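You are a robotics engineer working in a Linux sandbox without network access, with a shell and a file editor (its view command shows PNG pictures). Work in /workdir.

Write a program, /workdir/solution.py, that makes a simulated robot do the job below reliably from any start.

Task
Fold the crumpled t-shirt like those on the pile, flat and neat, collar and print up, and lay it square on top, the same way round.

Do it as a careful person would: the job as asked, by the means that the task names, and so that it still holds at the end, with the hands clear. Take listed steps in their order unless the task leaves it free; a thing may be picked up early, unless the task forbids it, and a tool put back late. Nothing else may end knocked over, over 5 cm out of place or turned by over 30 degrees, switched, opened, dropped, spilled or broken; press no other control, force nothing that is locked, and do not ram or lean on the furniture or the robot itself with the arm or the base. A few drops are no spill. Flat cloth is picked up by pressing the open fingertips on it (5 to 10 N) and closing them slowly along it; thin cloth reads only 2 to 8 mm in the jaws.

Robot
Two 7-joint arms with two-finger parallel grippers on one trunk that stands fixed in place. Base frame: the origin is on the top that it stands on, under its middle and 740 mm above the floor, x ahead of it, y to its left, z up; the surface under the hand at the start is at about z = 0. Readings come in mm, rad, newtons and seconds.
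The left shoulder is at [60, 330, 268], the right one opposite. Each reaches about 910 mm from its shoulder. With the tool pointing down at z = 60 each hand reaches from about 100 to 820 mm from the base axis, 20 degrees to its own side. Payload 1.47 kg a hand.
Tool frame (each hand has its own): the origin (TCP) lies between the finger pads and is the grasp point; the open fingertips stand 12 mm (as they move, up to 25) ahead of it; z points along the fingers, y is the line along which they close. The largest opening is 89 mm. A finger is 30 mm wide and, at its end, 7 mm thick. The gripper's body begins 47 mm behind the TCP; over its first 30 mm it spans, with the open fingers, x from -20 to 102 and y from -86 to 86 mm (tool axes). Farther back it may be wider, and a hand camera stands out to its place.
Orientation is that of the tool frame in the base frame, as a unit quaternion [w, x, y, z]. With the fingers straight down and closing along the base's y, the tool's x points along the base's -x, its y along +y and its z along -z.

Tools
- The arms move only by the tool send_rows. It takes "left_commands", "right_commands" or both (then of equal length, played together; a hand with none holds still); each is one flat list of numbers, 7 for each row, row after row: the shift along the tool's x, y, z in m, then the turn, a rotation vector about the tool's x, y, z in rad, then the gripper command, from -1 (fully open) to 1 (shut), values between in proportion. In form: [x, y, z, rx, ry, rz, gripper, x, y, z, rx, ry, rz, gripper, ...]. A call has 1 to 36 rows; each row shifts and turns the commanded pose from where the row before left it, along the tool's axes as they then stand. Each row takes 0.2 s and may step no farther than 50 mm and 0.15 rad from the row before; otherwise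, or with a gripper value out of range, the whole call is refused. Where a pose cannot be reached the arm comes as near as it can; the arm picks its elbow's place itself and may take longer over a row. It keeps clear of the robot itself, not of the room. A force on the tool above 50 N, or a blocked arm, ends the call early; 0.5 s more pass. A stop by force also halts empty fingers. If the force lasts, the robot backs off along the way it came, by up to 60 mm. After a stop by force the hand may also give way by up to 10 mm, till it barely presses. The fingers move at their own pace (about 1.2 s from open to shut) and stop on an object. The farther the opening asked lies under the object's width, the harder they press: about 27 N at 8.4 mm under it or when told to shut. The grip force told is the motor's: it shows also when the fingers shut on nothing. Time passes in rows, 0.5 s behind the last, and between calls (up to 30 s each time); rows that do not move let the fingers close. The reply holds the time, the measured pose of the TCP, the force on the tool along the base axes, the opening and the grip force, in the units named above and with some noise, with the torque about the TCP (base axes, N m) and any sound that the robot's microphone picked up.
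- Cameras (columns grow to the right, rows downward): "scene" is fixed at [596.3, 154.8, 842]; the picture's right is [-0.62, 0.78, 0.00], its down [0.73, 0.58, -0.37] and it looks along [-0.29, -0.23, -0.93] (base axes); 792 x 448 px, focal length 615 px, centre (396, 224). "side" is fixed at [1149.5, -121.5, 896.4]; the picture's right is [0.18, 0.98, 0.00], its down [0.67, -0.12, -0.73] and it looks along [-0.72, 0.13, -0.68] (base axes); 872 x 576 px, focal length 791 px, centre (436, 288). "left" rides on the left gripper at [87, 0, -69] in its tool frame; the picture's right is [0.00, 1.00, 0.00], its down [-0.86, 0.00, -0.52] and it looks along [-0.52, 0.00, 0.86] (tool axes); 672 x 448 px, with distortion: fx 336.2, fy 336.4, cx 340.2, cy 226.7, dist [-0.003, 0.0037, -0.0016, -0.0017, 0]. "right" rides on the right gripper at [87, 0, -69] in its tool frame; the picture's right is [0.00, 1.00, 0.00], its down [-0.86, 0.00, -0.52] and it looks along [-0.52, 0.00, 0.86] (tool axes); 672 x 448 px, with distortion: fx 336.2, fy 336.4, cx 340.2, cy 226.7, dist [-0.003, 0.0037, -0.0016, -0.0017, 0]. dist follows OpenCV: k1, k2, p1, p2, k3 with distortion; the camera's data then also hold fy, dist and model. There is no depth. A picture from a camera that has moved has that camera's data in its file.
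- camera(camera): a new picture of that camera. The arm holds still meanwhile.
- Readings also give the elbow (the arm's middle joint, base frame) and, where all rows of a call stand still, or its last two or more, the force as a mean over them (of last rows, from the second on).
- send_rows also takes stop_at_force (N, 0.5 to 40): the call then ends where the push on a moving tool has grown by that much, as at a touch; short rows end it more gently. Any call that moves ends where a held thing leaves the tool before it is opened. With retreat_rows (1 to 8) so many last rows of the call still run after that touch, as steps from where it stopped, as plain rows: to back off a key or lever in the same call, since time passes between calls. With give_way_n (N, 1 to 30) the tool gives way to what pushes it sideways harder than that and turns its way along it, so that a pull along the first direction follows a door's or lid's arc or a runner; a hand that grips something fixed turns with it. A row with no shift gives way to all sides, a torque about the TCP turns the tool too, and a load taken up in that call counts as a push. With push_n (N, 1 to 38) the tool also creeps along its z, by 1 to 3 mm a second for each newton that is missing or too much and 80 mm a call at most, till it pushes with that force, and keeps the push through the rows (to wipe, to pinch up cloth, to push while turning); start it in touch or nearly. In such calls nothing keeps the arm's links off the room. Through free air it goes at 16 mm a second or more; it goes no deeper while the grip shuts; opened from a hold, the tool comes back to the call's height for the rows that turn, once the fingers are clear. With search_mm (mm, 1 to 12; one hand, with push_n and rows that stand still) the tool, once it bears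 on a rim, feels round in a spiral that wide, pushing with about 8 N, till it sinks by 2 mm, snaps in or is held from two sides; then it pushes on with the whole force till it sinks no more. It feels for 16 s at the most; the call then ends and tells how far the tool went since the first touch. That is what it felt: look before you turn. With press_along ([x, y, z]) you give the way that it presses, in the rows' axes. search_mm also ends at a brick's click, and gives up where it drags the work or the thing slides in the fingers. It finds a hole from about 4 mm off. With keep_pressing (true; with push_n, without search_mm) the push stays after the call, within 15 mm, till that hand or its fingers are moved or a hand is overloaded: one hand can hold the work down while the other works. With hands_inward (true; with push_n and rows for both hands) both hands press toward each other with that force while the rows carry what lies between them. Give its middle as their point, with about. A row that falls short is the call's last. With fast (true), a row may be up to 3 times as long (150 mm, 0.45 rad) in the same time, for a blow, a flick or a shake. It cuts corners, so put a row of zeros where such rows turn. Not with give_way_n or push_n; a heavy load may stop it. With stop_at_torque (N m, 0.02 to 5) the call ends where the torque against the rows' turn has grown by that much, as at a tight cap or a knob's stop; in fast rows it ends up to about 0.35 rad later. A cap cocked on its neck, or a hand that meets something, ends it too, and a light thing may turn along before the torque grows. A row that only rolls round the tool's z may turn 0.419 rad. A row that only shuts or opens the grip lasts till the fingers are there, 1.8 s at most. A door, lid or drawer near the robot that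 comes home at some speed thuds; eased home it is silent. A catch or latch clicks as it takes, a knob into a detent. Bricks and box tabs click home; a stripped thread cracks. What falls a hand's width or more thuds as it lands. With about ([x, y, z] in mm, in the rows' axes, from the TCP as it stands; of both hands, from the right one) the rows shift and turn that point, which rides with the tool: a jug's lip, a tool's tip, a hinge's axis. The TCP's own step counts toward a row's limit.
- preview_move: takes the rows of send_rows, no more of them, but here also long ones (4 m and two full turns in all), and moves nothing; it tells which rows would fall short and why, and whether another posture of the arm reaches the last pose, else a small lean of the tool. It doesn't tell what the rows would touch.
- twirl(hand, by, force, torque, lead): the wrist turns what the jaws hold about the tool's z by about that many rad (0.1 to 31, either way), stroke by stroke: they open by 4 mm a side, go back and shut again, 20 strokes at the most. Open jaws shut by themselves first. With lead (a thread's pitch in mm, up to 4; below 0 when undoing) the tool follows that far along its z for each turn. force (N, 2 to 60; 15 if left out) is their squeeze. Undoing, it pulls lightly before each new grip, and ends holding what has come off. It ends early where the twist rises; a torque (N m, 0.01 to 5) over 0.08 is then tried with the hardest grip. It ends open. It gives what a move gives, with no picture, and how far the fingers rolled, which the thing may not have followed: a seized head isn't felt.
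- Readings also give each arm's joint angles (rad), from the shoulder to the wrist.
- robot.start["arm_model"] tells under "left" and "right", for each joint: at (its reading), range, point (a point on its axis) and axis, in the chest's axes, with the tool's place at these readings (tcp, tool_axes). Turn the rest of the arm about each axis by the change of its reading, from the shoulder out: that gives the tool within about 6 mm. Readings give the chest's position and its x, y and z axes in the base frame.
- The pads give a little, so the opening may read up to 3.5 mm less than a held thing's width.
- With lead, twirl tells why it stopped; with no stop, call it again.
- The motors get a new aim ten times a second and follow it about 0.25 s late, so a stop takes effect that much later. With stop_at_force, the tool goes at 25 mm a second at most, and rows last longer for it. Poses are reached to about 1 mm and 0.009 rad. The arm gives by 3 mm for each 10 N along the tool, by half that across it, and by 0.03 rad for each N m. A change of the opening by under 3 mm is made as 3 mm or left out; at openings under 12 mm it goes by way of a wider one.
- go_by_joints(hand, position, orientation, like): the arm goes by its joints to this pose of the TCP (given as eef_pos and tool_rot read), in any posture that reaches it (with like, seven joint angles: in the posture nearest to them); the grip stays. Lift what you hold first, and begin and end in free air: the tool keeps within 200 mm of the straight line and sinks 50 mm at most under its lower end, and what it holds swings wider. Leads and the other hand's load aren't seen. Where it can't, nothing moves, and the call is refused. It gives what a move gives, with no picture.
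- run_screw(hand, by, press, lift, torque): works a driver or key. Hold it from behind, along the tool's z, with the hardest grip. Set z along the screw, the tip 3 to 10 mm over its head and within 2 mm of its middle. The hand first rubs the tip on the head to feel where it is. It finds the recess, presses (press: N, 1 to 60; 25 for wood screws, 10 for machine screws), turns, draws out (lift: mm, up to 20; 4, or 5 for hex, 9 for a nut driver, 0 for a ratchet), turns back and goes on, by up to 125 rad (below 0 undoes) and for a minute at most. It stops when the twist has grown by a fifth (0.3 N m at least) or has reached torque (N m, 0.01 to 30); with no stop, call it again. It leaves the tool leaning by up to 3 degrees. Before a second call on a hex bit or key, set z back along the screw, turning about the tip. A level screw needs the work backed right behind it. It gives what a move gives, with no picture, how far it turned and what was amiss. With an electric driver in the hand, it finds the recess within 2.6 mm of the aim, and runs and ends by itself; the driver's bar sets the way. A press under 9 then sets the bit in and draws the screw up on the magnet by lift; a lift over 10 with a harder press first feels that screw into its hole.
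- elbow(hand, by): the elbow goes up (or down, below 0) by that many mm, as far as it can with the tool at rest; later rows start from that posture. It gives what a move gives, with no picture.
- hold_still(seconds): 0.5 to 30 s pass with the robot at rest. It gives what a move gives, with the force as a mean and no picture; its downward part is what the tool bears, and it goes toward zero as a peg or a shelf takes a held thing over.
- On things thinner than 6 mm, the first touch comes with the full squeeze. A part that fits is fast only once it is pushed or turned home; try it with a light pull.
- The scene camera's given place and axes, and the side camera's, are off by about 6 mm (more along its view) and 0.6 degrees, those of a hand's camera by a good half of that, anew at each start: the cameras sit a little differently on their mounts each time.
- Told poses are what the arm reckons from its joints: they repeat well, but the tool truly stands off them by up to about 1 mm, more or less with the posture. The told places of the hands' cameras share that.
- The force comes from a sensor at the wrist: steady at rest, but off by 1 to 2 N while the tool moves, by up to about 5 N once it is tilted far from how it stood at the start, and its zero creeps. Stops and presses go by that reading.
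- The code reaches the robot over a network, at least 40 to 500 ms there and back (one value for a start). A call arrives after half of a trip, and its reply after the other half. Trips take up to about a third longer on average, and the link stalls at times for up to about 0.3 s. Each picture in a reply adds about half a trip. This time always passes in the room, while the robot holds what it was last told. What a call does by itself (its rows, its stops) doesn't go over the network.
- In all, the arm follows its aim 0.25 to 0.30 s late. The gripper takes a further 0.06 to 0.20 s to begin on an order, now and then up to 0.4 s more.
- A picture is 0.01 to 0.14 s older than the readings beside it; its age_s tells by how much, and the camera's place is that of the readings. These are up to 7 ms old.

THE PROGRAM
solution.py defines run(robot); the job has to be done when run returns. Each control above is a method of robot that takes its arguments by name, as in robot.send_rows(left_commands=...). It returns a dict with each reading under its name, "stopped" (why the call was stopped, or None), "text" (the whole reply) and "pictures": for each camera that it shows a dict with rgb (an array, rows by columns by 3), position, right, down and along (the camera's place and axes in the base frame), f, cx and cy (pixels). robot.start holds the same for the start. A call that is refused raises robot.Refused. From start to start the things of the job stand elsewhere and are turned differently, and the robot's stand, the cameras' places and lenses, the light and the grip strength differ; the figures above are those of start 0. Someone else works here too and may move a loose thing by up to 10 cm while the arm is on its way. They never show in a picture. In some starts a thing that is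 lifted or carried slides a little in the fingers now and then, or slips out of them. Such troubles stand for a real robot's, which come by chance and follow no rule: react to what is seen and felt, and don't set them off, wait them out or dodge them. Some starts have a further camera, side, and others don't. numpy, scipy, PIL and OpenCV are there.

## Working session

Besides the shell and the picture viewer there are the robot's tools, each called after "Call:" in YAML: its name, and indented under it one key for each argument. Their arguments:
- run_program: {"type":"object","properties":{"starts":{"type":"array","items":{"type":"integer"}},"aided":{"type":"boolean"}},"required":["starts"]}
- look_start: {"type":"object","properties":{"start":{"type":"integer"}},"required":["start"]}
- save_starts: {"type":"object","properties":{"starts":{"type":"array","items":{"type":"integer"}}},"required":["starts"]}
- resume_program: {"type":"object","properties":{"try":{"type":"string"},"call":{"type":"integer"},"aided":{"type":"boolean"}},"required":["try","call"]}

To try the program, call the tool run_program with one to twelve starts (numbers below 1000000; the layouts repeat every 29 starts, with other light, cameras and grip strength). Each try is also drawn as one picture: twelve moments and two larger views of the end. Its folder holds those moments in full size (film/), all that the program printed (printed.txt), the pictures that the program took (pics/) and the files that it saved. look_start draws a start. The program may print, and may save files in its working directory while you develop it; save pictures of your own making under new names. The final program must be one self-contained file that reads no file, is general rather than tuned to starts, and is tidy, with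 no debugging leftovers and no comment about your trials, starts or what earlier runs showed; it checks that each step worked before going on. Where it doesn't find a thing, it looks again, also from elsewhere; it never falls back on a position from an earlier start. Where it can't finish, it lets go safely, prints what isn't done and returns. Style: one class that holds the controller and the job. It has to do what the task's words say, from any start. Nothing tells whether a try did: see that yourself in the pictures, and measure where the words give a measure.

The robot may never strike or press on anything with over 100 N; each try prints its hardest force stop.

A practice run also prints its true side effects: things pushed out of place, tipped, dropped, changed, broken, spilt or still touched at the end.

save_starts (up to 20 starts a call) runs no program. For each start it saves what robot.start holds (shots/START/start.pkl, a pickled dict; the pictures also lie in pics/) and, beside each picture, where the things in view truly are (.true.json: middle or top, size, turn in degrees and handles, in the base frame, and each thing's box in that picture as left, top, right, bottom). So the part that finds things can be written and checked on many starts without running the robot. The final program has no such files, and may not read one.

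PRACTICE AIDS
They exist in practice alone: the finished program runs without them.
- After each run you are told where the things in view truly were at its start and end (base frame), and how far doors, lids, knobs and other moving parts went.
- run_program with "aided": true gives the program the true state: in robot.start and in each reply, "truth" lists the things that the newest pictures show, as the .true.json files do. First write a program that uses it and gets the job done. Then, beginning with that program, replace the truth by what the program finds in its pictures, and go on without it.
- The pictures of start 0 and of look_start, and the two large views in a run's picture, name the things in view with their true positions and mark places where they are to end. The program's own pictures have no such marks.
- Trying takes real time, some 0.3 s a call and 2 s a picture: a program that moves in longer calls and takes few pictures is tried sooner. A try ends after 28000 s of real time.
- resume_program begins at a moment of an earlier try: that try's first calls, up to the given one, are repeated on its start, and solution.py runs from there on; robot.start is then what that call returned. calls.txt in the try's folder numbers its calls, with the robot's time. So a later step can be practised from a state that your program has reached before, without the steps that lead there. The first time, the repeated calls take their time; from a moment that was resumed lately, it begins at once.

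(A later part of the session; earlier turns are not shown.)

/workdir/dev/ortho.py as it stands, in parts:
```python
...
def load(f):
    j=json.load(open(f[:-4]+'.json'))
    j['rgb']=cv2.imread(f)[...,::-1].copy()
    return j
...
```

```bash
cd /workdir/w; cat dev.py var.py build.sh; cat mock.py; cat /tmp/p.py
```

```text
# ======================= development wrapper =======================
import time, traceback, functools, os
MOCK = "MOCK" in os.environ


def R(x):
    if isinstance(x, dict): return {k[0] if k in HANDS else k: R(v) for k, v in x.items()}
    if isinstance(x, (list, tuple)): return [R(v) for v in x]
    if isinstance(x, np.ndarray): return R(x.tolist())
    if isinstance(x, complex): return f"{azimuth(x):.1f}deg" if abs(abs(x) - 1) < 1e-6 else (round(x.real), round(x.imag))
    if isinstance(x, float): return round(x, 1)
    return x


class Dev(ShirtFolder):
    def __init__(self, robot):
        super().__init__(robot)
        self.file, self.t0, self.calls, self.stage, self.top = open("log.txt", "a"), time.time(), 0, "", None
        self.has_side = "side" in robot.start["pictures"] or getattr(robot, "has_side", False)

    def log(self, *a):
        print(f"[{self.calls}] t={self.now['clock']:.0f} w={time.time()-self.t0:.0f}", *a, file=self.file, flush=True)

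    def call(self, name, **kw):
        try:
            reply = super().call(name, **kw)
        finally:
            self.calls += 1
        if name != "camera":
            self.log("    ", name[:4], (reply["stopped"] or "")[:70], *[f"|{h[0]} {np.round(self.state(h)).astype(int).tolist()} w={self.width(h)} F={reply[h+'_ft_force']} q={np.round(reply[h+'_joint angles'],1).tolist()}" for h in HANDS])
            for line in reply.get("text", "").split("\n"):
                if any(k in line for k in ("reach", "sound", "short", "slip")): self.log("    !", line[:300])
        for t in reply.get("truth", []):
            if "work" in t["name"] and name == "camera":
                self.log("   truth", np.round(t["own_corners"]).astype(int).tolist(), np.round(t["neck"]).astype(int).tolist(), {k: v for k, v in t.items() if k not in ("own_corners", "neck", "name", "box")})
        return reply

    def snap(self, tag):
        if self.has_side and not MOCK and P.get("snaps", True):
            self.call("camera", camera="side"); self.log("SIDE", self.stage, tag)

    def view(self, hands=HANDS):
        super().view(hands)
        G = patch(-50, 1000, -650, 750, 2.0)[::-1, ::-1]
        top, best = np.zeros(G.shape + (3,), np.float32), np.full(G.shape, 1e9)
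        z = {"stack": 16, "inspect": 55}.get(self.stage, 6)
        for h, v in zip(hands, self.views):
            u, w, _ = self.project(v, solid(G, z)); u, w = u.astype("f"), w.astype("f")
            rgb = cv2.remap(v["rgb"].astype("f") / self.white[h], u, w, cv2.INTER_LINEAR)
            d = abs(G - flat(v["position"])) + 1e4 * (cv2.remap(v["clear"], u, w, cv2.INTER_NEAREST) < 0.5) + 1e5 * (rgb.max(2) == 0)
            rgb[d > 1e4] *= 0.6
            top[d < best], best = rgb[d < best], np.minimum(d, best)
        self.top = np.clip(np.maximum(top[..., ::-1], 0) ** 0.8 * 235, 0, 255).astype(np.uint8).copy()
        self.name = f"v{self.calls:03d}_{self.stage}.jpg"
        if self.pile: self.line(world(self.pile, PILE_MIDDLE + np.array([180 + 140j, 180 - 140j, -180 - 140j, -180 + 140j, 180 + 140j])), (0, 200, 0))
        if self.brink: self.line(world(self.brink, np.array([-1500j, 1500j])), (0, 200, 200))
        self.mark([])

    @staticmethod
    def px(p): return int(round((750 - p.imag) / 2)), int(round((1000 - p.real) / 2))

    def line(self, pts, colour):
        for a, b in zip(pts[:-1], pts[1:]): cv2.line(self.top, self.px(a), self.px(b), colour, 1)

    def mark(self, points, colour=(0, 0, 255)):
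        if self.top is not None:
            for p in points: cv2.circle(self.top, self.px(p), 2, colour, -1)
            cv2.imwrite(self.name, self.top, [cv2.IMWRITE_JPEG_QUALITY, 92])

    def pinch(self, places, *a, **k):
        self.log("PINCH", R(places), R(a), R(k)); self.mark(places.values())
        super().pinch(places, *a, **k)

    def move(self, paths, *a, **k):
        if len(paths) == 2:
            t = self.tracks(paths, 47.0); gap = self.clearance(t["left"], t["right"]).min()
            if gap < 20: self.log("GAP", round(gap))
        super().move(paths, *a, **k)

    def carry(self, ways, **k):
        super().carry(ways, **k)
        if k.get("rest"): self.snap("hang")

    def release(self, hands, *a, **k):
        if self.stage in ("tuck", "stack"): self.snap("laid")
        super().release(hands, *a, **k)


def traced(name):
    def method(self, *a, **k):
        result = getattr(ShirtFolder, name)(self, *a, **k)
        self.log("  ", name.upper(), R(result))
        return result
    setattr(Dev, name, method)


def staged(name):
    def method(self, *a, **k):
        self.stage = name; self.log("=====", name)
        try:
            result = getattr(ShirtFolder, name)(self, *a, **k)
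        except RuntimeError as e:
            self.log("FAILED", e); self.snap("failed")
            raise
        if name == "stack": self.log("SIZE", R(self.size))
        if name == "inspect": self.snap("end")
        return result
    setattr(Dev, name, method)


for _n in ("prints", "border", "find_hem", "stretch", "squared", "find_pile"): traced(_n)
for _n in ("survey", "open_out", "lay_out", "halve", "tuck", "stack", "inspect", "recover"): staged(_n)
_plan = ShirtFolder.plan
def _logged_plan(self, *a):
    r = _plan(self, *a); self.log("   PLAN", R(r)); return r
Dev.plan = _logged_plan


def run(robot):
    x = Dev(robot)
    key = round(robot.start["pictures"]["scene"]["position"][0]) if "scene" in robot.start["pictures"] else 0
    P.update(VARIANTS.get(key, {}))
    x.log("variant", key, P)
    print("variant", VARIANTS.get(key, {}))
    try:
        MAIN(x)
    except Exception:
        x.log(traceback.format_exc()); print(traceback.format_exc())
    print("clock", x.now["clock"], "stage", x.stage, R(getattr(x, "size", None)))

VARIANTS = {}
MAIN = lambda x: (x.survey(), x.mark([]), x.line(world(x.pile, PILE_MIDDLE + np.array([180 + 140j, 180 - 140j, -180 - 140j, -180 + 140j, 180 + 140j])), (0, 200, 0)), x.line(world(x.brink, np.array([-1500j, 1500j])), (0, 200, 200)), x.mark([]), print(R(x.pile), R((x.brink[0]/x.brink[1]).real), R(x.brink[1])))
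#!/bin/bash
cd /workdir/w; python3 - <<'P'
m=open('main.py').read(); m=m[:m.rindex('def run(robot)')]
open('../solution.py','w').write(m+open('dev.py').read()+open('var.py').read())
P
"""Kinematic robot + single-layer PBD cloth, for logic tests only."""
import sys, os, json, pickle, numpy as np, cv2
from scipy.spatial.transform import Rotation as Rot
exec(open('/workdir/dev/kin.py').read())
H=('left','right')
os.environ['MOCK']='1'
OUT=np.array([(238,0),(238,400),(288,380),(365,510),(200,625),(143,647),(72,685),(0,665)],float)
def inside(poly,P): return np.array([cv2.pointPolygonTest(poly.astype(np.float32),(float(p[0]),float(p[1])),True) for p in P])
class Cloth:
    def __init__(s,c,rng):
        poly=np.vstack([OUT,(OUT*[-1,1])[-2::-1]]); s.poly=poly
        xs=np.r_[-365,-322,-280,np.linspace(-238,238,15),280,322,365]; ys=np.linspace(0,685,20); s.xs,s.ys=xs,ys
        G=np.stack(np.meshgrid(xs,ys,indexing='ij'),-1); d=inside(poly,G.reshape(-1,2)).reshape(G.shape[:2]); ok=d>-14
        idx=-np.ones(ok.shape,int); idx[ok]=np.arange(ok.sum()); s.uv=G[ok]; s.idx=idx
        s.groups=[]
        for (di,dj,k) in ((1,0,1),(0,1,1),(1,1,.5),(1,-1,.5),(2,0,.03),(0,2,.03)):
            E={}
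            for i in range(len(xs)):
                for j in range(len(ys)):
                    a,b=i+di,j+dj
                    if 0<=a<len(xs) and 0<=b<len(ys) and ok[i,j] and ok[a,b]: E.setdefault(((i//max(di,1)) if di else (j//dj))%2,[]).append((idx[i,j],idx[a,b]))
            for e in E.values():
                e=np.array(e); s.groups.append((e[:,0],e[:,1],np.linalg.norm(s.uv[e[:,0]]-s.uv[e[:,1]],axis=1),k))
        T=[]
        for i in range(len(xs)-1):
            for j in range(len(ys)-1):
                q=[v for v in (idx[i,j],idx[i+1,j],idx[i+1,j+1],idx[i,j+1]) if v>=0]
                if len(q)>=3: T.append(q[:3])
                if len(q)==4: T.append([q[0],q[2],q[3]])
        s.T=np.array(T)
        u=s.uv-[0,320]; a=rng.uniform(0,6.28); R=np.array([[np.cos(a),-np.sin(a)],[np.sin(a),np.cos(a)]])
        tri=lambda x,p: np.abs((x+p/2)%(2*p)-p)-p/2
        f=np.c_[tri(u[:,0]+rng.uniform(-80,80),170),tri(u[:,1]+rng.uniform(-80,80),190)]
        s.x=np.c_[f@R.T+c,2+rng.uniform(0.3,1,len(u))*np.maximum(0,100-0.8*np.linalg.norm(f,axis=1))]; s.v=s.x*0; s.pins={}; s.quiet=99
        near=lambda p:int(np.argmin(np.linalg.norm(s.uv-p,axis=1)))
        s.marks=[near(p) for p in ((238,0),(-238,0),(-365,510),(365,510),(0,665))]
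    def at(s,u,v):
        i=np.searchsorted(s.xs,u)-1; j=np.searchsorted(s.ys,v)-1; a=(u-s.xs[i])/(s.xs[i+1]-s.xs[i]); b=(v-s.ys[j])/(s.ys[j+1]-s.ys[j]); X=lambda p,q:s.x[s.idx[i+p,j+q]]
        return (1-a)*(1-b)*X(0,0)+a*(1-b)*X(1,0)+(1-a)*b*X(0,1)+a*b*X(1,1)
    def step(s,dt,tips,floor):
        if not s.pins and s.quiet>12: return
        x0=s.x.copy(); s.v[:,2]-=9810*dt*0.35; s.v*=0.85; x=s.x+s.v*dt
        f=floor(x0); f=np.where(x0[:,2]<f-45,-1e4,f)
        for it in range(5):
            for h,(ii,off,geo) in s.pins.items():
                d=x-tips[h]; n=np.linalg.norm(d,axis=1)+1e-9; x=tips[h]+d*np.minimum(1,geo/n)[:,None]
            for a,b,l,k in s.groups:
                d=x[b]-x[a]; n=np.sqrt((d*d).sum(1))+1e-9; c=d*(k*0.5*(1-l/n))[:,None]; x[a]+=c; x[b]-=c
                for h,(ii,off,geo) in s.pins.items(): x[ii]=tips[h]+off
            pen=f+2-x[:,2]; m=pen>0; x[m,2]=f[m]+2
            t=x[m,:2]-x0[m,:2]; n=np.linalg.norm(t,axis=1)+1e-9; x[m,:2]-=t*np.minimum(1,1.5*np.minimum(pen[m],3)/n)[:,None]
        s.v=(x-x0)/dt; s.x=x; s.quiet=0 if s.pins else s.quiet+1
class Refused(Exception): pass
class Robot:
    Refused=Refused
    def __init__(s,n,seed=0):
        st=pickle.load(open(f'/workdir/shots/{n}/start.pkl','rb')); s.st=st; s.L=json.load(open('/workdir/dev/layouts.json'))[str(n%29)]
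        s.arm={h:Arm(st,h) for h in H}; s.q={h:np.array(st[h+'_joint angles']) for h in H}; s.w={h:89. for h in H}; s.t=0; s.n=0; s.short=[]
        s.cloth=Cloth(np.array(s.L['heap']),np.random.default_rng(seed+n))
        a=np.radians(90 if s.L['ang']==0 else 45 if s.L['ang']==45 else 0); s.u=np.array([np.cos(a),np.sin(a)]); s.v=np.array([s.u[1],-s.u[0]])
        a=np.radians(s.L['yaw']); s.pu=np.array([np.cos(a),np.sin(a)]); s.pv=np.array([s.pu[1],-s.pu[0]]); s.pc=np.array(s.L['pile'],float)
        s.start=dict(st); s.start.update(s.read()); pass
        s.start['pictures']={c:s.render(c) for c in st['pictures']}
    def floor(s,x):
        d=x[:,:2]-s.pc; m=np.minimum(143-np.abs(d@s.pu),186-np.abs(d@s.pv))
        return np.where(x[:,:2]@s.v>s.L['edge'],-740,np.clip(m+20,0,20)*2)
    def pose(s,h): x,X,_,_=s.arm[h].fk(s.q[h]); return x,Rot.from_matrix(X)
    def tip(s,h): x,R=s.pose(h); return x+R.apply([0,0,24])
    def tension(s):
        p=s.cloth.pins
        if len(p)<2: return 0
        return max(0,np.linalg.norm(s.tip('left')-s.tip('right'))-np.linalg.norm(s.cloth.uv[p['left'][0][0]]-s.cloth.uv[p['right'][0][0]])-5)*0.15
    def read(s,stopped=None,text=''):
        r=dict(stopped=stopped,text=text,clock=round(s.t,1),pictures={})
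        for h in H:
            x,R=s.pose(h); q=R.as_quat(); d=s.tip(H[h=='left'])-s.tip(h)
            r.update({h+'_eef_pos':x.round(1).tolist(),h+'_tool_rot':[q[3],*q[:3]],h+'_ft_force':(s.tension()*d/np.linalg.norm(d)).round(1).tolist(),h+'_width':3. if h in s.cloth.pins else round(s.w[h],1),h+'_gripper_force':0,h+'_joint angles':s.q[h].tolist(),h+'_elbow':s.arm[h].fk(s.q[h])[2][3].tolist()})
        return r
    def truth(s):
        x=s.cloth.x[s.cloth.marks]
        return [dict(name='blue work t-shirt',centre=s.cloth.x.mean(0).tolist(),own_corners=x[:4].tolist(),neck=x[4].tolist(),lies_open=0),dict(name='folded blue t-shirt',centre=[*s.pc,29],yaw=s.L['yaw'])]
    def advance(s,old,n=5):
        new={h:s.tip(h) for h in H}
        for k in range(1,n+1): s.cloth.step(0.04,{h:old[h]+(new[h]-old[h])*k/n for h in H},s.floor)
        s.t+=0.04*n
    def setgrip(s,h,g):
        w=44.5*(1-g); c=s.cloth
        if w<1 and s.w[h]>=1:
            t=s.tip(h); d=np.linalg.norm(c.x-t,axis=1); ii=np.argsort(d); ii=ii[d[ii]<max(d.min()+4,22)]
            if d.min()<34: c.pins[h]=(ii,(c.x[ii]-t)*0.8,np.min([np.linalg.norm(c.uv-c.uv[i],axis=1) for i in ii],0)+d[ii].max()); c.quiet=0
        if w>8: c.pins.pop(h,None)
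        s.w[h]=w
    def send_rows(s,left_commands=None,right_commands=None,stop_at_force=None,push_n=None,fast=False,dry=False,**kw):
        C={h:np.array(c).reshape(-1,7) for h,c in zip(H,(left_commands,right_commands)) if c is not None}; N={len(c) for c in C.values()}; m=3 if fast else 1
        if len(N)!=1 or not 1<=max(N)<=36: raise Refused('rows %s'%N)
        for c in C.values():
            if not dry and (np.linalg.norm(c[:,:3],axis=1).max()>0.05*m or np.linalg.norm(c[:,3:6],axis=1).max()>0.15*m) or np.abs(c[:,6]).max()>1 or not np.isfinite(c).all(): raise Refused('step')
        P={h:s.pose(h) for h in C}; text=''; stopped=None; T0=s.tension(); q0=dict(s.q)
        if push_n:
            for h in C:
                t=s.tip(h); P[h]=(P[h][0]+[0,0,max(s.floor(t[None])[0]+3-t[2],-60)],P[h][1])
        for k in range(max(N)):
            old={h:s.tip(h) for h in H}
            for h,c in C.items():
                x,R=P[h]; P[h]=(x+R.apply(c[k,:3]*1000),R*Rot.from_rotvec(c[k,3:6]))
                s.q[h],e=s.arm[h].ik(*P[h],s.q[h]+0.2*(s.arm[h].seed(P[h][0])-s.q[h])*[1,0,1,0,0,0,0],iters=30,margin=0.0)
                if e>0.02: text+=f'{h} hand out of reach row {k} {e:.2f} {s.q[h].round(2)}\n'
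                if dry: continue
                s.setgrip(h,c[k,6]); t=s.tip(h)
                if t[2]<s.floor(t[None])[0]-6: stopped='force'; text+='hit'
            if text and not dry: s.short.append(text)
            if dry:
                if text: break
                continue
            s.advance(old)
            if s.tension()-T0>(stop_at_force or 50): stopped='force'
            if text or stopped: break
        if dry: s.q=q0; return dict(text=text or 'every row is in reach',stopped=None)
        s.advance({h:s.tip(h) for h in H},12); s.n+=1
        return s.read(stopped,text)
    def preview_move(s,**kw): return s.send_rows(dry=True,**kw)
    def go_by_joints(s,hand,position,orientation,like=None):
        w,x,y,z=orientation; q,e=s.arm[hand].ik(np.array(position),Rot.from_quat([x,y,z,w]),like if like is not None else s.q[hand],iters=150)
        if e>0.02: raise Refused('cannot reach')
        old={h:s.tip(h) for h in H}; s.q[hand]=q; s.advance(old,75); s.n+=1; return s.read()
    def hold_still(s,seconds): s.advance({h:s.tip(h) for h in H},int(seconds*25)); s.n+=1; return s.read()
    def render(s,c):
        if c not in s.st['pictures']: raise Refused('no camera')
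        p=dict(s.st['pictures'][c]); p.pop('dist',None)
        if c in H:
            x,R=s.pose(c); p.update(position=x+R.apply([87,0,-69]),right=R.apply([0,1,0]),down=R.apply([-.857,0,-.515]),along=R.apply([-.515,0,.857]))
        M=np.array([p['right'],p['down'],p['along']]); o=np.array(p['position']); h,w=p['rgb'].shape[:2]
        U,V=np.meshgrid(np.arange(w),np.arange(h)); D=np.dstack([(U-p['cx'])/p['f'],(V-p['cy'])/p.get('fy',p['f']),np.ones((h,w))])@M
        hit=lambda z:(o+D*((z-o[2])/np.minimum(D[...,2:],-1e-3)))[...,:2]
        im=np.full((h,w,3),(120,117,120),np.uint8); g=hit(0); im[(g@s.v<s.L['edge'])&(g@s.v>s.L['edge']-850)&(np.abs(g@s.u)<1200)]=(215,212,205)
        for z in (2,20,40):
            g=hit(z)-s.pc; a,b=g@s.pu,g@s.pv; im[(np.abs(a)<137)&(np.abs(b-3)<175)]=(55,80,125) if z==40 else (35,50,80)
        im[(np.abs(a)<80)&(np.abs(b-8)<18)]=(225,225,225); im[(np.abs(a)<92)&(np.abs(b-41)<6)]=(220,130,70)
        cl=s.cloth; Y=(cl.x-o)@M.T; px=np.c_[Y[:,0]/Y[:,2]*p['f']+p['cx'],Y[:,1]/Y[:,2]*p.get('fy',p['f'])+p['cy']]
        X=cl.x[cl.T]; n=np.cross(X[:,1]-X[:,0],X[:,2]-X[:,0]); front=(n*(o-X[:,0])).sum(1)>0; uv=cl.uv[cl.T].mean(1)
        for i in np.argsort(X[:,:,2].mean(1)-np.abs(uv[:,0])*0.01+uv[:,1]*0.01):
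            if Y[cl.T[i],2].min()<30: continue
            col=(55,80,125)
            cv2.fillConvexPoly(im,(px[cl.T[i]]*8).astype(np.int32),col,cv2.LINE_AA,3)
        for v0,v1,col in ((478,512,(225,225,225)),(454,466,(220,130,70))):
            for u0 in range(-85,85,17):
                Q=np.array([cl.at(*q) for q in ((u0,v0),(u0+17,v0),(u0+17,v1),(u0,v1))]); Z=(Q-o)@M.T
                if Z[:,2].min()>30 and np.cross(Q[1]-Q[0],Q[3]-Q[0])@(o-Q[0])>0:
                    cv2.fillConvexPoly(im,(np.c_[Z[:,0]/Z[:,2]*p['f']+p['cx'],Z[:,1]/Z[:,2]*p.get('fy',p['f'])+p['cy']]*8).astype(np.int32),col,cv2.LINE_AA,3)
        if c in H:
            for sg in (-1,1):
                k=s.w[c]/89; cv2.fillConvexPoly(im,np.array([(340+sg*145*k,284),(340+sg*(145*k+35),284),(340+sg*(200*k+120),448),(340+sg*190*k,448),(340+sg*130*k,345)],np.int32),(35,33,30))
        p['rgb']=im; return p
    def camera(s,camera):
        p=s.render(camera); s.n+=1; cv2.imwrite(f'pics/{s.n:03d}_{camera}.png',p['rgb'][...,::-1]); s.t+=0.2
        return dict(pictures={camera:p},stopped=None,text='')
if __name__=='__main__':
    src=open(sys.argv[1]).read()
    for n in sys.argv[2:]:
        d=f'/workdir/w/mock/{n}'; os.system(f'rm -rf {d}; mkdir -p {d}/pics'); os.chdir(d)
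        r=Robot(int(n)); g={'__name__':'solution'}; exec(compile(src,sys.argv[1],'exec'),g); g['run'](r)
        d=r.cloth.x[:,:2]-r.pc; a,b=d@r.pu,d@r.pv
        print('==',n,'t=%.0f'%r.t,'u %.0f..%.0f v %.0f..%.0f'%(a.min(),a.max(),b.min(),b.max()),'short',r.short[:3],flush=True)
import sys,glob,cv2,numpy as np,pickle,json
sys.path.insert(0,'/workdir/dev')
from mont import mont
exec(open('/workdir/w/main.py').read())
L=json.load(open('/workdir/dev/layouts.json'))
class Rb: pass
def px(p): return int((600-p.imag)/4),int((900-p.real)/4)
def poly(im,pts,c): cv2.polylines(im,[np.array([px(p) for p in pts])],True,c,1)
def sym(h): h=np.array(h); return np.r_[h,h.conj()[::-1]]
ims=[];labs=[]
for n in map(int,sys.argv[1:]):
    rb=Rb(); rb.start=pickle.load(open(f'/workdir/shots/{n}/start.pkl','rb')); x=ShirtFolder(rb); l=L[str(n)]
    d=unit(l['yaw']+90); x.pile=(complex(*l['pile'])-41*d,d); w=unit(-l['ang']); x.brink=(w*l['edge'],w)
    jobs=[]
    for side in (1j,-1j):
        path=x.drape_path(500,20)[:2]+[(-110,140)]
        cloth=[(-20+SIDE*s,1) for s in (1j,-1j)]+[(-20,1)]+[(200+SIDE*s,0.1) for s in (1j,-1j)]
        jobs.append(('SS',cloth,x.moments({"left":500+320*side,"right":500-320*side},1,path),[{"left":220*side,"right":-220*side}],sym([238j,330+238j])))
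    hang,end=COLLAR-HEM-15,FOLD-50-P['run']
    top=[225+72j,187+143j,165+200j,90+300j,-80+288j,-60+238j]
    for side in (1j,-1j):
        path=[(end-COLLAR-35,hang+35),(end-10,hang-200),(end-FOLD+85,FOLD-50-HEM-15),(0,30)]
        cloth=[(p,w) for s in (1j,-1j) for p,w in ((SHOULDER+150*s,0.1),(50+280*s,0.05),(FOLD+SIDE*s,1),(end+SIDE*s,0.3))]+[(0j,1)]
        jobs.append(('flat',cloth,x.moments({"left":end+222*side,"right":end-222*side},-1,path),[{"left":FOLD+220*side,"right":FOLD-220*side}],sym(top+[end+238j])))
    for side in (1j,-1j):
        cloth=[(p,w) for s in (1j,-1j) for p,w in ((COLLAR+CREASE*s,1),(FOLD+CREASE*s,1),(FOLD+SIDE*s,0.2),(50+320*s,0.03))]
        cr=[dict(zip(HANDS,x.crease_ends(s)[::o])) for s in (1j,-1j) for o in (1,-1)]
        jobs.append(('half',cloth,x.moments({"left":FOLD+21+220*side,"right":FOLD+21-220*side},-1,x.drape_path(339,30)+[(0,20)]),cr,sym(top+[FOLD+238j])))
    for name,cloth,mo,then,outline in jobs:
        c,f=x.plan(cloth,mo,then)
        im=np.full((250,300,3),255,np.uint8)
        poly(im,world(x.brink,np.array([-2000j,2000j])),(0,0,0)); poly(im,world(x.pile,41+sym([180+140j,-180+140j])),(0,160,0))
        for p,r in ((0j,45),(60+330j,63),(60-330j,63)): cv2.circle(im,px(p),r//4,(0,0,0))
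        poly(im,world(f,outline),(200,0,0))
        for h,col in zip(HANDS,((0,0,255),(255,0,255))):
            pts=[world(f,m[h]) for m,z in mo]; poly(im,pts,col); cv2.circle(im,px(pts[-1]),3,col,-1)
        ims.append(im); labs.append(f'{n} {name} {c:.0f}')
cv2.imwrite('/tmp/m.png',mont(ims,6,300,labs))
```

```bash
cd /workdir/w; sed -n 290,600p main.py
```

```text
                for h, side in zip(HANDS, (0.5, -0.5)):
                    place = middle + unit(angle) * span * side
                    bearing = self.bearing(h, place)
                    paths[h].append(stance(place, z, bearing + np.clip(angle + twist[h] - bearing, -155, 155), lean))
            last = way
        self.move(paths, **options)

    # ------------------------------------------------------------------ pinching

    def stances(self, hand, place, floor, ridge, goal, turn):
        """Costs and states for pinching up a ridge of this azimuth, which is then turned and brought to the goal."""
        heading, skew, lean = (grid.ravel() for grid in np.meshgrid(
            [ridge, ridge + 180], [0, -20, 20, -40, 40], [-15, -8, 0, 10, 20, 30, 38, 45, 52]))
        bearing = self.bearing(hand, place)
        heading = bearing + wrap(heading + skew - bearing)
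        states = stance(place, floor, heading, lean * unit(heading))
        roll = np.maximum(abs(heading - bearing), abs(heading + turn - self.bearing(hand, goal)))
        cost = 1.2 * abs(skew) + abs(lean) + 3 * self.strain(hand, states) + 0.1 * roll + 4 * np.maximum(roll - 150, 0)
        return cost, states

    def pinch(self, places, ridge, goals=None, opening=42.0, force=7.0, thickness=6.0):
        """Press the open fingertips on the cloth at these places and close them along it."""
        goals = goals or places
        turn = 0.0
        if len(places) == 2:
            turn = np.diff([wrap(azimuth(p["left"] - p["right"]) - 90) for p in (places, goals)])[0]
        costs, states = {}, {}
        for h in HANDS:
            costs[h], states[h] = np.zeros(1), self.state(h)[None]
            if h in places:
                floor = PILE_TOP * (self.on_pile(places[h]) > -25)
                cost, options = self.stances(h, places[h], floor, ridge[h] if isinstance(ridge, dict) else ridge, goals[h], turn)
                if len(places) == 2:
                    cost -= 15 * (unit(options[:, 3]) / unit(azimuth(places[h] - places[other(h)]))).real
                best = np.argsort(cost)[:24]
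                costs[h], states[h] = cost[best], options[best]
        i, j = np.indices((len(costs["left"]), len(costs["right"]))).reshape(2, -1)
        gap = self.clearance(states["left"][i], states["right"][j])
        k = np.argmin(costs["left"][i] + costs["right"][j] + 0.3 * np.maximum(90 - gap, 0) + 5 * np.maximum(25 - gap, 0))
        todo = {h: states[h][index[k]] for h, index in zip(HANDS, (i, j)) if h in places}
        for attempt in range(3):
            wide = min(opening + 14 * attempt, OPEN)
            self.grip.update(dict.fromkeys(todo, wide))
            self.move({h: [state + stance(0j, thickness + self.depth(state, wide) + rise, 0) for rise in (65, 10)]
                       for h, state in todo.items()})
            closing = [wide] * 5 + list(np.linspace(wide, 0, 6)[1:]) + [0]
            if len(todo) == 2 and all(norm(state[4:]) < 12 for state in todo.values()):
                self.fingers(todo, closing, push_n=force + attempt)
            else:
                for h in todo:
                    self.fingers([h], closing, push_n=force + attempt, press_along=self.axes(h).inv().apply(-UP).tolist())
            todo = {h: state for h, state in todo.items() if not self.holds(h)}
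            if not todo:
                return
        raise RuntimeError("a pinch stays empty")

    def release(self, hands, way=0j, opening=34.0):
        """Let go, brush the pinched ridge over along way, and rise."""
        self.fingers(hands, [opening])
        self.move({h: [self.state(h) + stance(way * P["sweep"] * t, z, 0) for t, z in ((1, 2), (1.2, 90))] for h in hands}, slack=80)

    def stretch(self, limit, pull):
        """Draw the hands apart until the cloth between them is taut."""
        middle, angle, _ = self.pair()
        self.carry([(middle, angle, limit, self.tip("left")[2], 0j)], step=25, stop_at_force=pull, slack=80)
        return self.pair()[2]

    # ------------------------------------------------------------------ seeing

    @staticmethod
    def project(picture, points):
        """Columns, rows and depths of points in a picture."""
        d = points - np.asarray(picture["position"])
        depth = np.maximum(d @ np.asarray(picture["along"]), 1e-3)
        x, y = (np.clip(d @ np.asarray(picture[axis]) / depth, -3, 3) for axis in ("right", "down"))
        k1, k2, p1, p2, k3 = picture.get("dist", (0,) * 5)
        r2 = np.minimum(x * x + y * y, 4)
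        s = 1 + k1 * r2 + k2 * r2 ** 2 + k3 * r2 ** 3
        x, y = x * s + 2 * p1 * x * y + p2 * (r2 + 2 * x * x), y * s + p1 * (r2 + 2 * y * y) + 2 * p2 * x * y
        return x * picture["f"] + picture["cx"], y * picture.get("fy", picture["f"]) + picture["cy"], depth

    def study(self, hand, picture):
        """Add layers to a hand's picture: which pixels are not hidden by the robot, and which are cloth."""
        rgb = cv2.GaussianBlur(picture["rgb"].astype(np.float32), (0, 0), 0.7)
        grey = rgb.mean(2)
        rgb /= self.white.setdefault(hand, np.median(rgb[grey >= 0.75 * np.percentile(grey, 98)], 0))
        red, blue = rgb[..., 0], rgb[..., 2]
        hidden = ((rgb.max(2) < 0.42) & (blue < 1.35 * red + 0.02)).astype(np.uint8)
        hidden[:int(0.58 * len(rgb))] = 0
        hidden = cv2.dilate(cv2.morphologyEx(hidden, cv2.MORPH_OPEN, np.ones((5, 5))), np.ones((11, 11)))
        cloth = ndimage.binary_fill_holes(ndimage.binary_opening(blue > 1.45 * red + 0.02, np.ones((2, 2))))
        robot = np.zeros_like(hidden)
        for h in HANDS:
            centres, radii = self.body(h, self.state(h)[None], np.array([self.now[h + "_elbow"]], float))
            count = len(radii) - 8 * (h == hand)
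            for u, v, depth, radius in zip(*self.project(picture, centres[0, :count]), radii):
                if depth > 1.2 * radius:
                    cv2.circle(robot, (int(u), int(v)), int(1.3 * radius * picture["f"] / depth), 1, -1)
        clear = (hidden == 0) & (cloth | (robot == 0))
        layers = dict(clear=clear, cloth=2.0 * cloth - 1, orange=(red - blue > 0.12) & cloth, pale=red)
        return dict(picture, **{name: layer.astype(np.float32) for name, layer in layers.items()})

    def view(self, hands=HANDS):
        self.views = [self.study(h, self.call("camera", camera=h)["pictures"][h]) for h in hands]

    def look(self, place, hands=HANDS, z=435.0):
        """Aim the cameras of free hands at a place and take pictures."""
        back = np.arange(100.0, 460.0, 30.0)
        states = {h: np.tile(self.state(h), (len(back), 1)) for h in HANDS}
        for h in hands:
            aim = place + (150j if h == "left" else -150j) * (len(hands) - 1) - flat(self.shoulder[h])
            out = np.clip(abs(aim) - back, 260, 620)
            lean = 31 + np.degrees(np.arctan2(abs(aim) - 100 - out, z + 125))
            states[h] = self.reachable(h, self.upright(h, flat(self.shoulder[h]) + out * unit(azimuth(aim)), z, lean))
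            self.grip[h] = OPEN
        k = np.argmax(np.minimum(self.clearance(states["left"], states["right"]), 70))
        self.move({h: [states[h][k]] for h in hands}, rest=1, slack=200)
        for h in hands:
            joints = self.now[h + "_joint angles"]
            if abs(joints[2]) > 1.0 or abs(joints[4]) > 1.4 or norm(self.tip(h) - states[h][k, :3]) > 15:
                self.swing(h, states[h][k])
        self.view(hands)

    def sample(self, view, layer, places, z):
        u, v, _ = self.project(view, solid(places, z))
        return ndimage.map_coordinates(view[layer], [v, u], order=1)

    def shade(self, layer, places, z):
        """A layer's value at these places, as a mean over the pictures that show them."""
        weights = [self.sample(view, "clear", places, z) for view in self.views]
        total = sum(w * self.sample(view, layer, places, z) for w, view in zip(weights, self.views))
        return total / np.maximum(sum(weights), 0.5)

    def cloth(self, places, height=6.0, floor=0.0, pile=False):
        """1 where cloth of this height lies, -1 where none does, and 0 where the pictures don't tell.

        The pile has the shirt's colour, so unless pile is set, what is seen against it doesn't count."""
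        total, weight = 0.0, 0.0
        for view in self.views:
            value = np.minimum(*(self.sample(view, "cloth", places, floor + z) for z in (0, height)))
            known = self.sample(view, "clear", places, floor + height / 2)
            if not pile:
                eye = view["position"]
                above = places + (flat(eye) - places) * PILE_TOP / eye[2]
                known *= (np.maximum(self.on_pile(places), self.on_pile(above)) < -12) | (value < 0)
                known *= local(self.brink, places).real < 0
            total, weight = total + value * known, weight + known
        return total / np.maximum(weight, 0.5)

    def edge(self, frame, start, way, guess, band=8.0, **options):
        """How far the cloth reaches from a local place along a local way; where that is hidden, about the guess."""
        line = patch(0, guess + 170, -band, band, 2.0)
        total = np.cumsum(self.cloth(world(frame, start + way * line), **options).mean(1))
        before_gap = np.cumsum(np.maximum.accumulate(total) - total > 4) == 0
        level = line[before_gap & (total > total[before_gap].max() - 0.6), 0].real + 1
        return float(level.mean() if np.ptp(level) < 16 else np.clip(guess, level[0], level[-1]))

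    def border(self, frame, start, way, guess, offsets, **options):
        """Fit a line to an edge: its distance from start, the turn that squares the frame with it, its roughness."""
        ends = [self.edge(frame, start + 1j * way * offset, way, guess, **options) for offset in offsets]
        slope, distance = np.polyfit(offsets, ends, 1)
        return distance, unit(-np.degrees(np.arctan(slope))), np.abs(ends - distance - slope * np.array(offsets)).max()

    def blob(self, places, **options):
        """Which of a grid of places belong to the largest piece of cloth."""
        labels, count = ndimage.label(ndimage.binary_opening(self.cloth(places, **options) > 0.3, np.ones((3, 3))))
        if not count:
            raise RuntimeError("the shirt is not in sight")
        return labels == 1 + np.argmax(np.bincount(labels.ravel())[1:])

    def prints(self, near, radius, z):
        """The frames of the prints that are seen around a place, the nearest first."""
        places = near + patch(-radius - 110, radius + 110, -radius - 110, radius + 110, 2.5)
        orange = self.shade("orange", places, z)
        labels, count = ndimage.label(ndimage.binary_dilation(orange > 0.3, iterations=5))
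        frames = []
        for label in range(1, count + 1):
            points, weights = places[labels == label], orange[labels == label]
            centre = np.average(points, weights=weights)
            across = unit(azimuth(np.average((points - centre) ** 2, weights=weights)) / 2)
            ends = np.percentile(((points[weights > 0.3] - centre) / across).real, [1, 99])
            text = patch(18, 46, -60, 60, 4.0)
            sides = [self.shade("pale", centre + way * text, z).mean() for way in (1j * across, -1j * across)]
            if ends[1] - ends[0] > 125 and abs(sides[0] - sides[1]) > 0.08 and abs(centre - near) < radius:
                frames.append((centre + across * ends.mean(), 1j * across * np.sign(sides[0] - sides[1])))
        return sorted(frames, key=lambda frame: abs(frame[0] - near))

    def on_pile(self, places):
        """How far these places are inside the pile's outline."""
        inner = local(self.pile, places) - PILE_MIDDLE
        return np.minimum(PILE_LENGTH / 2 - abs(inner.real), PILE_WIDTH / 2 - abs(inner.imag))

    def find_pile(self, near, radius):
        """Find the print that has the outline of a folded shirt around it. Tells whether there was one."""
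        inner = PILE_MIDDLE + patch(-150, 130, -115, 115, 10.0)
        outer = PILE_MIDDLE + np.r_[patch(-120, 120, -170, 170, 20.0)[:, [0, -1]].ravel(), patch(-210, -210, -120, 120, 20.0)[0]]
        for frame in self.prints(near, radius, PILE_TOP):
            inside, outside = (self.cloth(world(frame, part), 0, PILE_TOP, True) for part in (inner, outer))
            if (inside < -0.5).mean() < 0.03 and (inside > 0.5).mean() > 0.6 and (outside < -0.5).mean() > 0.3:
                self.pile = frame
                return True
        return False

    def find_brink(self):
        """The table's far edge: the sharpest step from pale to dark beyond the pile's fold edge."""
        line = patch(100, 480, -900, 900, 4.0)[:, ::6]
        best = []
        for way in -self.pile[1] * unit(np.arange(-30, 31)):
            places = self.pile[0] + way * line
            pale, clear = self.shade("pale", places, 0), self.shade("clear", places, 0) > 0.9
            table = (self.cloth(places, pile=True) < 0) & clear
            step = np.clip(pale[:-4] - pale[4:], -0.2, 0.2) * table[:-4] * table[4:]
            score = ndimage.uniform_filter1d(step.sum(1), 3)
            best.append((score.max(), self.pile[0] + way * line[score.argmax() + 2, 0].real, way))
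        score, *self.brink = max(best, key=lambda found: found[0])
        if score < 2:
            raise RuntimeError("the table's edge is not in sight")

    # ------------------------------------------------------------------ choosing where to work

    def trespass(self, places):
        """How far these places are off the free part of the table."""
        posts = [(0j, 45)] + [(flat(self.shoulder[h]), 63) for h in HANDS]
        depth = local(self.brink, places).real
        back = min(local(self.brink, post).real for post, _ in posts) - 60
        aside = np.minimum(abs(np.imag(places)) - 440, 400 - np.real(places))
        return np.max([self.on_pile(places), depth, back - depth, aside] + [r - abs(places - post) for post, r in posts], 0)

    def effort(self, places, z):
        """How awkward it is for the hands to be at these places; a hand that has none waits in its berth."""
        cost, arms = 0.0, []
        for h in HANDS:
            base = flat(self.shoulder[h])
            place = np.asarray(places.get(h, self.berth(h)))
            arms.append(base + (place - base)[..., None] * np.linspace(0.3, 1, 5))
            if h in places:
                reach = abs(place - base)
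                cost = cost + excess(reach - 650) + excess(280 + 0.08 * z - reach) + excess(160 - abs(arms[-1]).min(-1))
                cost = cost + 0.05 * excess(local(self.brink, place).real + 20) + excess(120 + 0.2 * z - place.real)
                cost = cost + excess(np.minimum(abs(place.imag) - 420, 430 - place.real)) * (z < 200)
        return cost + excess(210 - abs(arms[0][..., None] - arms[1][..., None, :]).min((-1, -2)))

    def plan(self, cloth, moments, then):
        """The cost and the frame of the best site for a drape.

        cloth: (local place, weight) of what is to lie on the free table. moments: (hands' local places, z) on the
        way. then: the hands' local places for the next pinch, as alternatives."""
        def cost(frame):
            def at(places):
                return {h: world(frame, place) for h, place in places.items()}
            room = sum(weight * excess(self.trespass(world(frame, place)) + 35) for place, weight in cloth)
            way = sum(self.effort(at(places), z) for places, z in moments) / len(moments)
            return room + 2 * way + np.min([self.effort(at(places), 0) for places in then], 0) + 0.02 * abs(frame[0] - here)

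        here = self.pair()[0]
        origins, ways = patch(60, 780, -420, 420, 30.0), unit(np.arange(0, 360, 10))
        for _ in range(2):
            origins, ways = (grid.ravel() for grid in np.meshgrid(origins, ways))
            costs = cost((origins, ways))
            frame = origins[costs.argmin()], ways[costs.argmin()]
            origins, ways = frame[0] + patch(-30, 30, -30, 30, 6.0), frame[1] * unit(np.arange(-10, 11, 2))
        return costs.min(), frame

    @staticmethod
    def moments(holds, way, path):
        """The hands' local places and heights along a path of (offset along way from the holds, z)."""
        return [({h: place + way * offset for h, place in holds.items()}, z) for offset, z in path]

    @staticmethod
    def drape_path(hang, drag, floor=0.0):
        """The path on which hanging cloth of this length comes to lie straight behind the hands."""
        return [(-hang - drag - 10, floor + hang + 35), (30 - 0.6 * (hang + drag), floor + 0.6 * hang), (-35, floor + 70)]

    # ------------------------------------------------------------------ draping

    def hoist(self, z, shift=0j):
        middle, angle, span = self.pair()
        self.carry([(middle + shift, angle, span, z, 0j)], slack=60)

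    def drape(self, frame, holds, way, path, span, floor=None, step=40.0):
        """Bring the hanging shirt over the start of the path and run along it. With a floor, set the holds down."""
        middle, line = (holds["left"] + holds["right"]) / 2, holds["left"] - holds["right"]
        angle = 90 + wrap(azimuth(frame[1] * line) - 90)
        back = -frame[1] * way * P["back"]
        ways = [(world(frame, middle + way * offset), angle, span, z, 0j) for offset, z in path]
        here, facing, _ = self.pair()
        self.carry([(here + (ways[0][0] - here) * 0.25, facing + (angle - facing) * 0.25, span, path[0][1], 0j), ways[0]], rest=2, slack=60)
        if floor is not None:
            ends = {h: stance(world(frame, holds[h]), floor, self.state(h)[3], back) for h in HANDS}
            z = floor + P["low"] + max(self.depth(self.reachable(h, end)[0], 34) for h, end in ends.items())
            ways[-1] = (*ways[-1][:2], (span + abs(line)) / 2, max(ways[-1][3], z + 20), back)
            ways.append((world(frame, middle), angle, abs(line), z, back))
        self.carry(ways[1:], step=step, slack=60)

    # ------------------------------------------------------------------ the job

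    def survey(self):
        """Find the pile and the table's edge."""
        for ahead, aside in ((470, 230), (600, 200), (330, 260), (470, 420)):
            for h, side in zip(HANDS, (1j, -1j)):
                self.swing(h, self.upright(h, ahead - 80 + side * aside, 520, 36))
            self.view()
            if self.find_pile(450 + 0j, 750):
                self.find_brink()
                return
        raise RuntimeError("the pile is not in sight")

    def take_heap(self):
        """Take the shirt where it lies thickest, and tell with which hand."""
        places = patch(0, 900, -700, 700, 4.0)
        for elsewhere in (None, 420, 420 - 250j, 420 + 250j):
```

```bash
cd /workdir; python3 -c "
import json
L=json.load(open('dev/layouts.json'))
for k,v in L.items(): print(k,v)
"; cat dev/mont.py; cat dev/sides.py; ls runs/010_start0 runs/011_start1; cat runs/011_start1/printed.txt
```

```text
0 {'ang': 0, 'edge': 744.0, 'pile': [494.0, 420.0], 'yaw': 92.0, 'heap': [550.0, 38.0]}
1 {'ang': 45, 'edge': 350.0, 'pile': [483.0, 410.0], 'yaw': 35.0, 'heap': [224.0, 40.0]}
2 {'ang': 45, 'edge': 602.0, 'pile': [717.0, 341.0], 'yaw': 56.0, 'heap': [558.0, -30.0]}
3 {'ang': 45, 'edge': 552.0, 'pile': [699.0, 350.0], 'yaw': 28.0, 'heap': [491.0, 13.0]}
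4 {'ang': 45, 'edge': 494.0, 'pile': [600.0, 359.0], 'yaw': 49.0, 'heap': [417.0, -45.0]}
5 {'ang': 45, 'edge': 546.0, 'pile': [603.0, 247.0], 'yaw': 42.0, 'heap': [479.0, -3.0]}
6 {'ang': 45, 'edge': 450.0, 'pile': [628.0, 328.0], 'yaw': 39.0, 'heap': [401.0, 161.0]}
7 {'ang': 45, 'edge': 396.0, 'pile': [573.0, 362.0], 'yaw': 46.0, 'heap': [309.0, 87.0]}
8 {'ang': 45, 'edge': 550.0, 'pile': [637.0, 283.0], 'yaw': 31.0, 'heap': [414.0, -42.0]}
9 {'ang': 45, 'edge': 546.0, 'pile': [740, 360], 'yaw': 57, 'heap': [482.0, 129.0]}
10 {'ang': 45, 'edge': 450.0, 'pile': [578.0, 318.0], 'yaw': 61.0, 'heap': [337.0, 7.0]}
11 {'ang': 45, 'edge': 448.0, 'pile': [674.0, 444.0], 'yaw': 50.0, 'heap': [490.0, 159.0]}
12 {'ang': 45, 'edge': 398.0, 'pile': [560.0, 492.0], 'yaw': 58.0, 'heap': [372.0, 159.0]}
13 {'ang': 0, 'edge': 710.0, 'pile': [414.0, 477.0], 'yaw': 76.0, 'heap': [485.0, 84.0]}
14 {'ang': 45, 'edge': 598.0, 'pile': [668.0, 319.0], 'yaw': 42.0, 'heap': [474.0, -108.0]}
15 {'ang': 45, 'edge': 500.0, 'pile': [674.0, 364.0], 'yaw': 40.0, 'heap': [439.0, 32.0]}
16 {'ang': 45, 'edge': 500.0, 'pile': [728, 356], 'yaw': 44, 'heap': [516.0, 56.0]}
17 {'ang': 0, 'edge': 746.0, 'pile': [492.0, 332.0], 'yaw': 94.0, 'heap': [554.0, 35.0]}
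18 {'ang': 90, 'edge': 446.0, 'pile': [636.0, -207.0], 'yaw': 7.0, 'heap': [178.0, -164.0]}
19 {'ang': 45, 'edge': 446.0, 'pile': [453.0, 282.0], 'yaw': 45.0, 'heap': [268.0, -35.0]}
20 {'ang': 45, 'edge': 394.0, 'pile': [416.0, 274.0], 'yaw': 48.0, 'heap': [248.0, -7.0]}
21 {'ang': 45, 'edge': 598.0, 'pile': [608.0, 197.0], 'yaw': 54.0, 'heap': [458.0, -142.0]}
22 {'ang': 45, 'edge': 448.0, 'pile': [652.0, 377.0], 'yaw': 52.0, 'heap': [431.0, 83.0]}
23 {'ang': 0, 'edge': 752.0, 'pile': [479.0, 420.0], 'yaw': 77.0, 'heap': [535.0, -49.0]}
24 {'ang': 45, 'edge': 596.0, 'pile': [626.0, 220.0], 'yaw': 45.0, 'heap': [490.0, -72.0]}
25 {'ang': 0, 'edge': 758.0, 'pile': [493.0, 323.0], 'yaw': 81.0, 'heap': [546.0, -119.0]}
26 {'ang': 0, 'edge': 746.0, 'pile': [401.0, 357.0], 'yaw': 82.0, 'heap': [550.0, -45.0]}
27 {'ang': 45, 'edge': 548.0, 'pile': [725, 379], 'yaw': 64, 'heap': [550.0, 91.0]}
28 {'ang': 45, 'edge': 596.0, 'pile': [640, 315], 'yaw': 40, 'heap': [439.0, -20.0]}
import cv2, numpy as np, sys
def mont(ims, cols, w=None, labels=None):
    if w is None: w=ims[0].shape[1]
    out=[]
    for i,im in enumerate(ims):
        if im.ndim==2: im=np.dstack([im]*3)
        h=int(im.shape[0]*w/im.shape[1])
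        im=cv2.resize(im,(w,h),interpolation=cv2.INTER_AREA)
        if labels: cv2.putText(im,str(labels[i]),(4,16),cv2.FONT_HERSHEY_SIMPLEX,0.5,(0,0,255),2)
        out.append(im)
    H=max(o.shape[0] for o in out)
    rows=(len(out)+cols-1)//cols
    M=np.zeros((rows*H,cols*w,3),np.uint8)
    for i,o in enumerate(out):
        M[(i//cols)*H:(i//cols)*H+o.shape[0],(i%cols)*w:(i%cols+1)*w]=o
    return M
if __name__=='__main__':
    out=sys.argv[1]; cols=int(sys.argv[2]); w=int(sys.argv[3]); fs=sys.argv[4:]
    cv2.imwrite(out,mont([cv2.imread(f) for f in fs],cols,w,[f.split('/')[-1][:-4] for f in fs]))
import sys,re,glob,cv2,os
sys.path.insert(0,'/workdir/dev')
from mont import mont
run=sys.argv[1]; 
tags=[l.split('SIDE ')[1].strip() for l in open(f'/workdir/runs/{run}/log.txt') if 'SIDE ' in l and 'SIDE span' not in l]
fs=sorted(glob.glob(f'/workdir/runs/{run}/pics/*_side.png'))
if len(fs)>len(tags): fs=fs[len(fs)-len(tags):]
ims=[cv2.imread(f) for f in fs]
cv2.imwrite(f'/tmp/sides.png',mont(ims,4,480,tags))
fs=sorted(glob.glob(f'/workdir/runs/{run}/v*.png'))
cv2.imwrite(f'/tmp/tops.png',mont([cv2.imread(f) for f in fs],3,640,[os.path.basename(f) for f in fs]))
runs/010_start0:
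calls.txt
film
film.png
h008.png
h017.png
log.txt
pics
printed.txt
solution.py
v011_tip.png
v020_tip.png
v034_diag.png
v047_drape1.png
v060_drape2.png
v076_strip.png
v094_end.png
v107_nudged.png

runs/011_start1:
calls.txt
film
film.png
log.txt
pics
printed.txt
solution.py
v004_survey.jpg
variant {}
[(501, 367), '128.1deg'] 348.2 -44.9deg
clock 7.6 stage survey None
```

View /workdir/runs/010_start0/film.png

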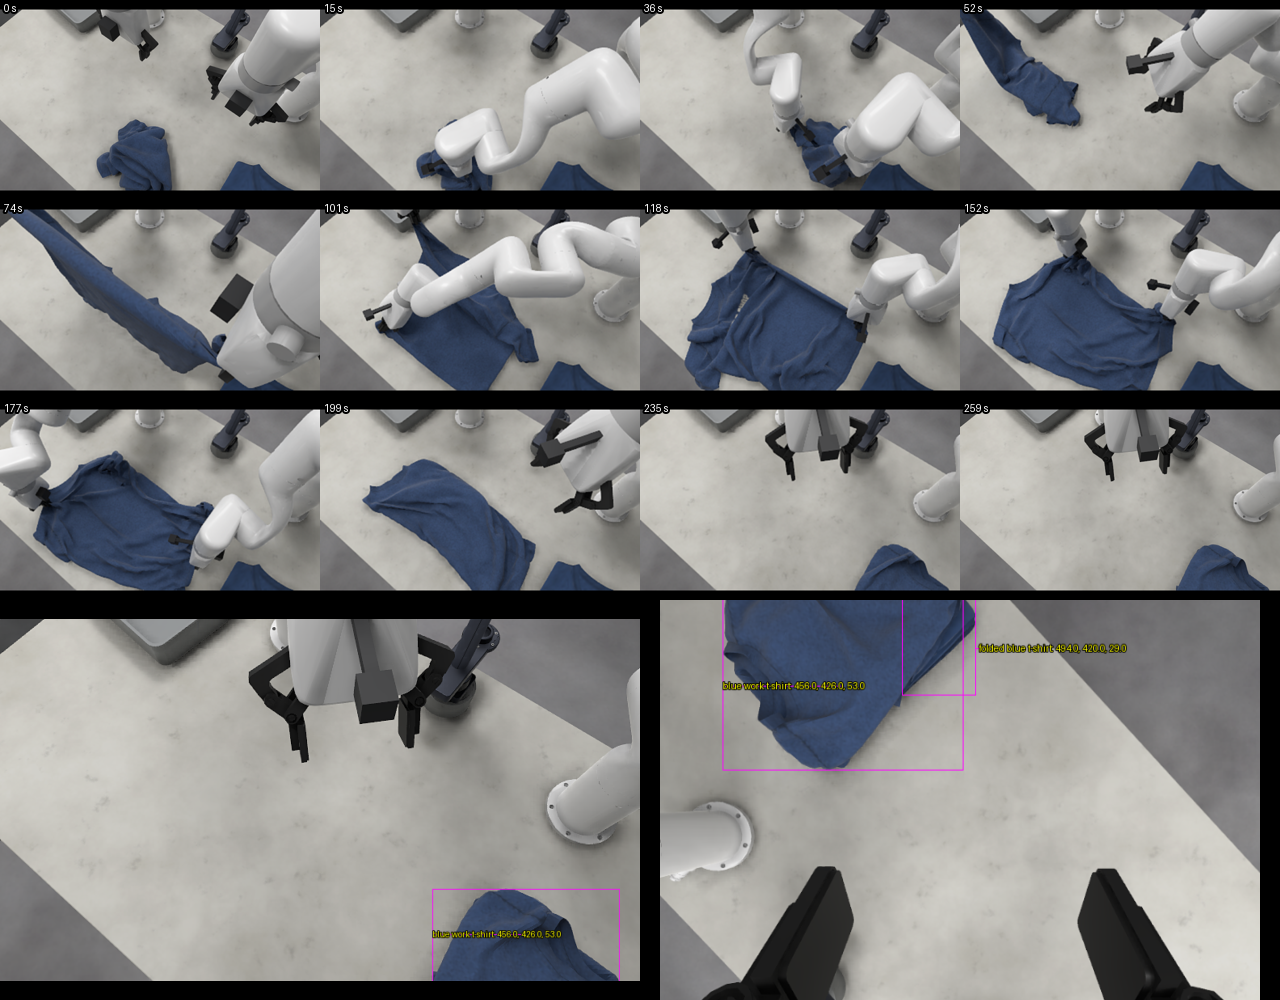

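```bash
cd /workdir; python3 dev/mont.py /tmp/a.png 4 480 runs/011_start*/v004_survey.jpg; python3 /tmp/p.py 17 2 15 6 19 7 1
```

```text
(no output)
```

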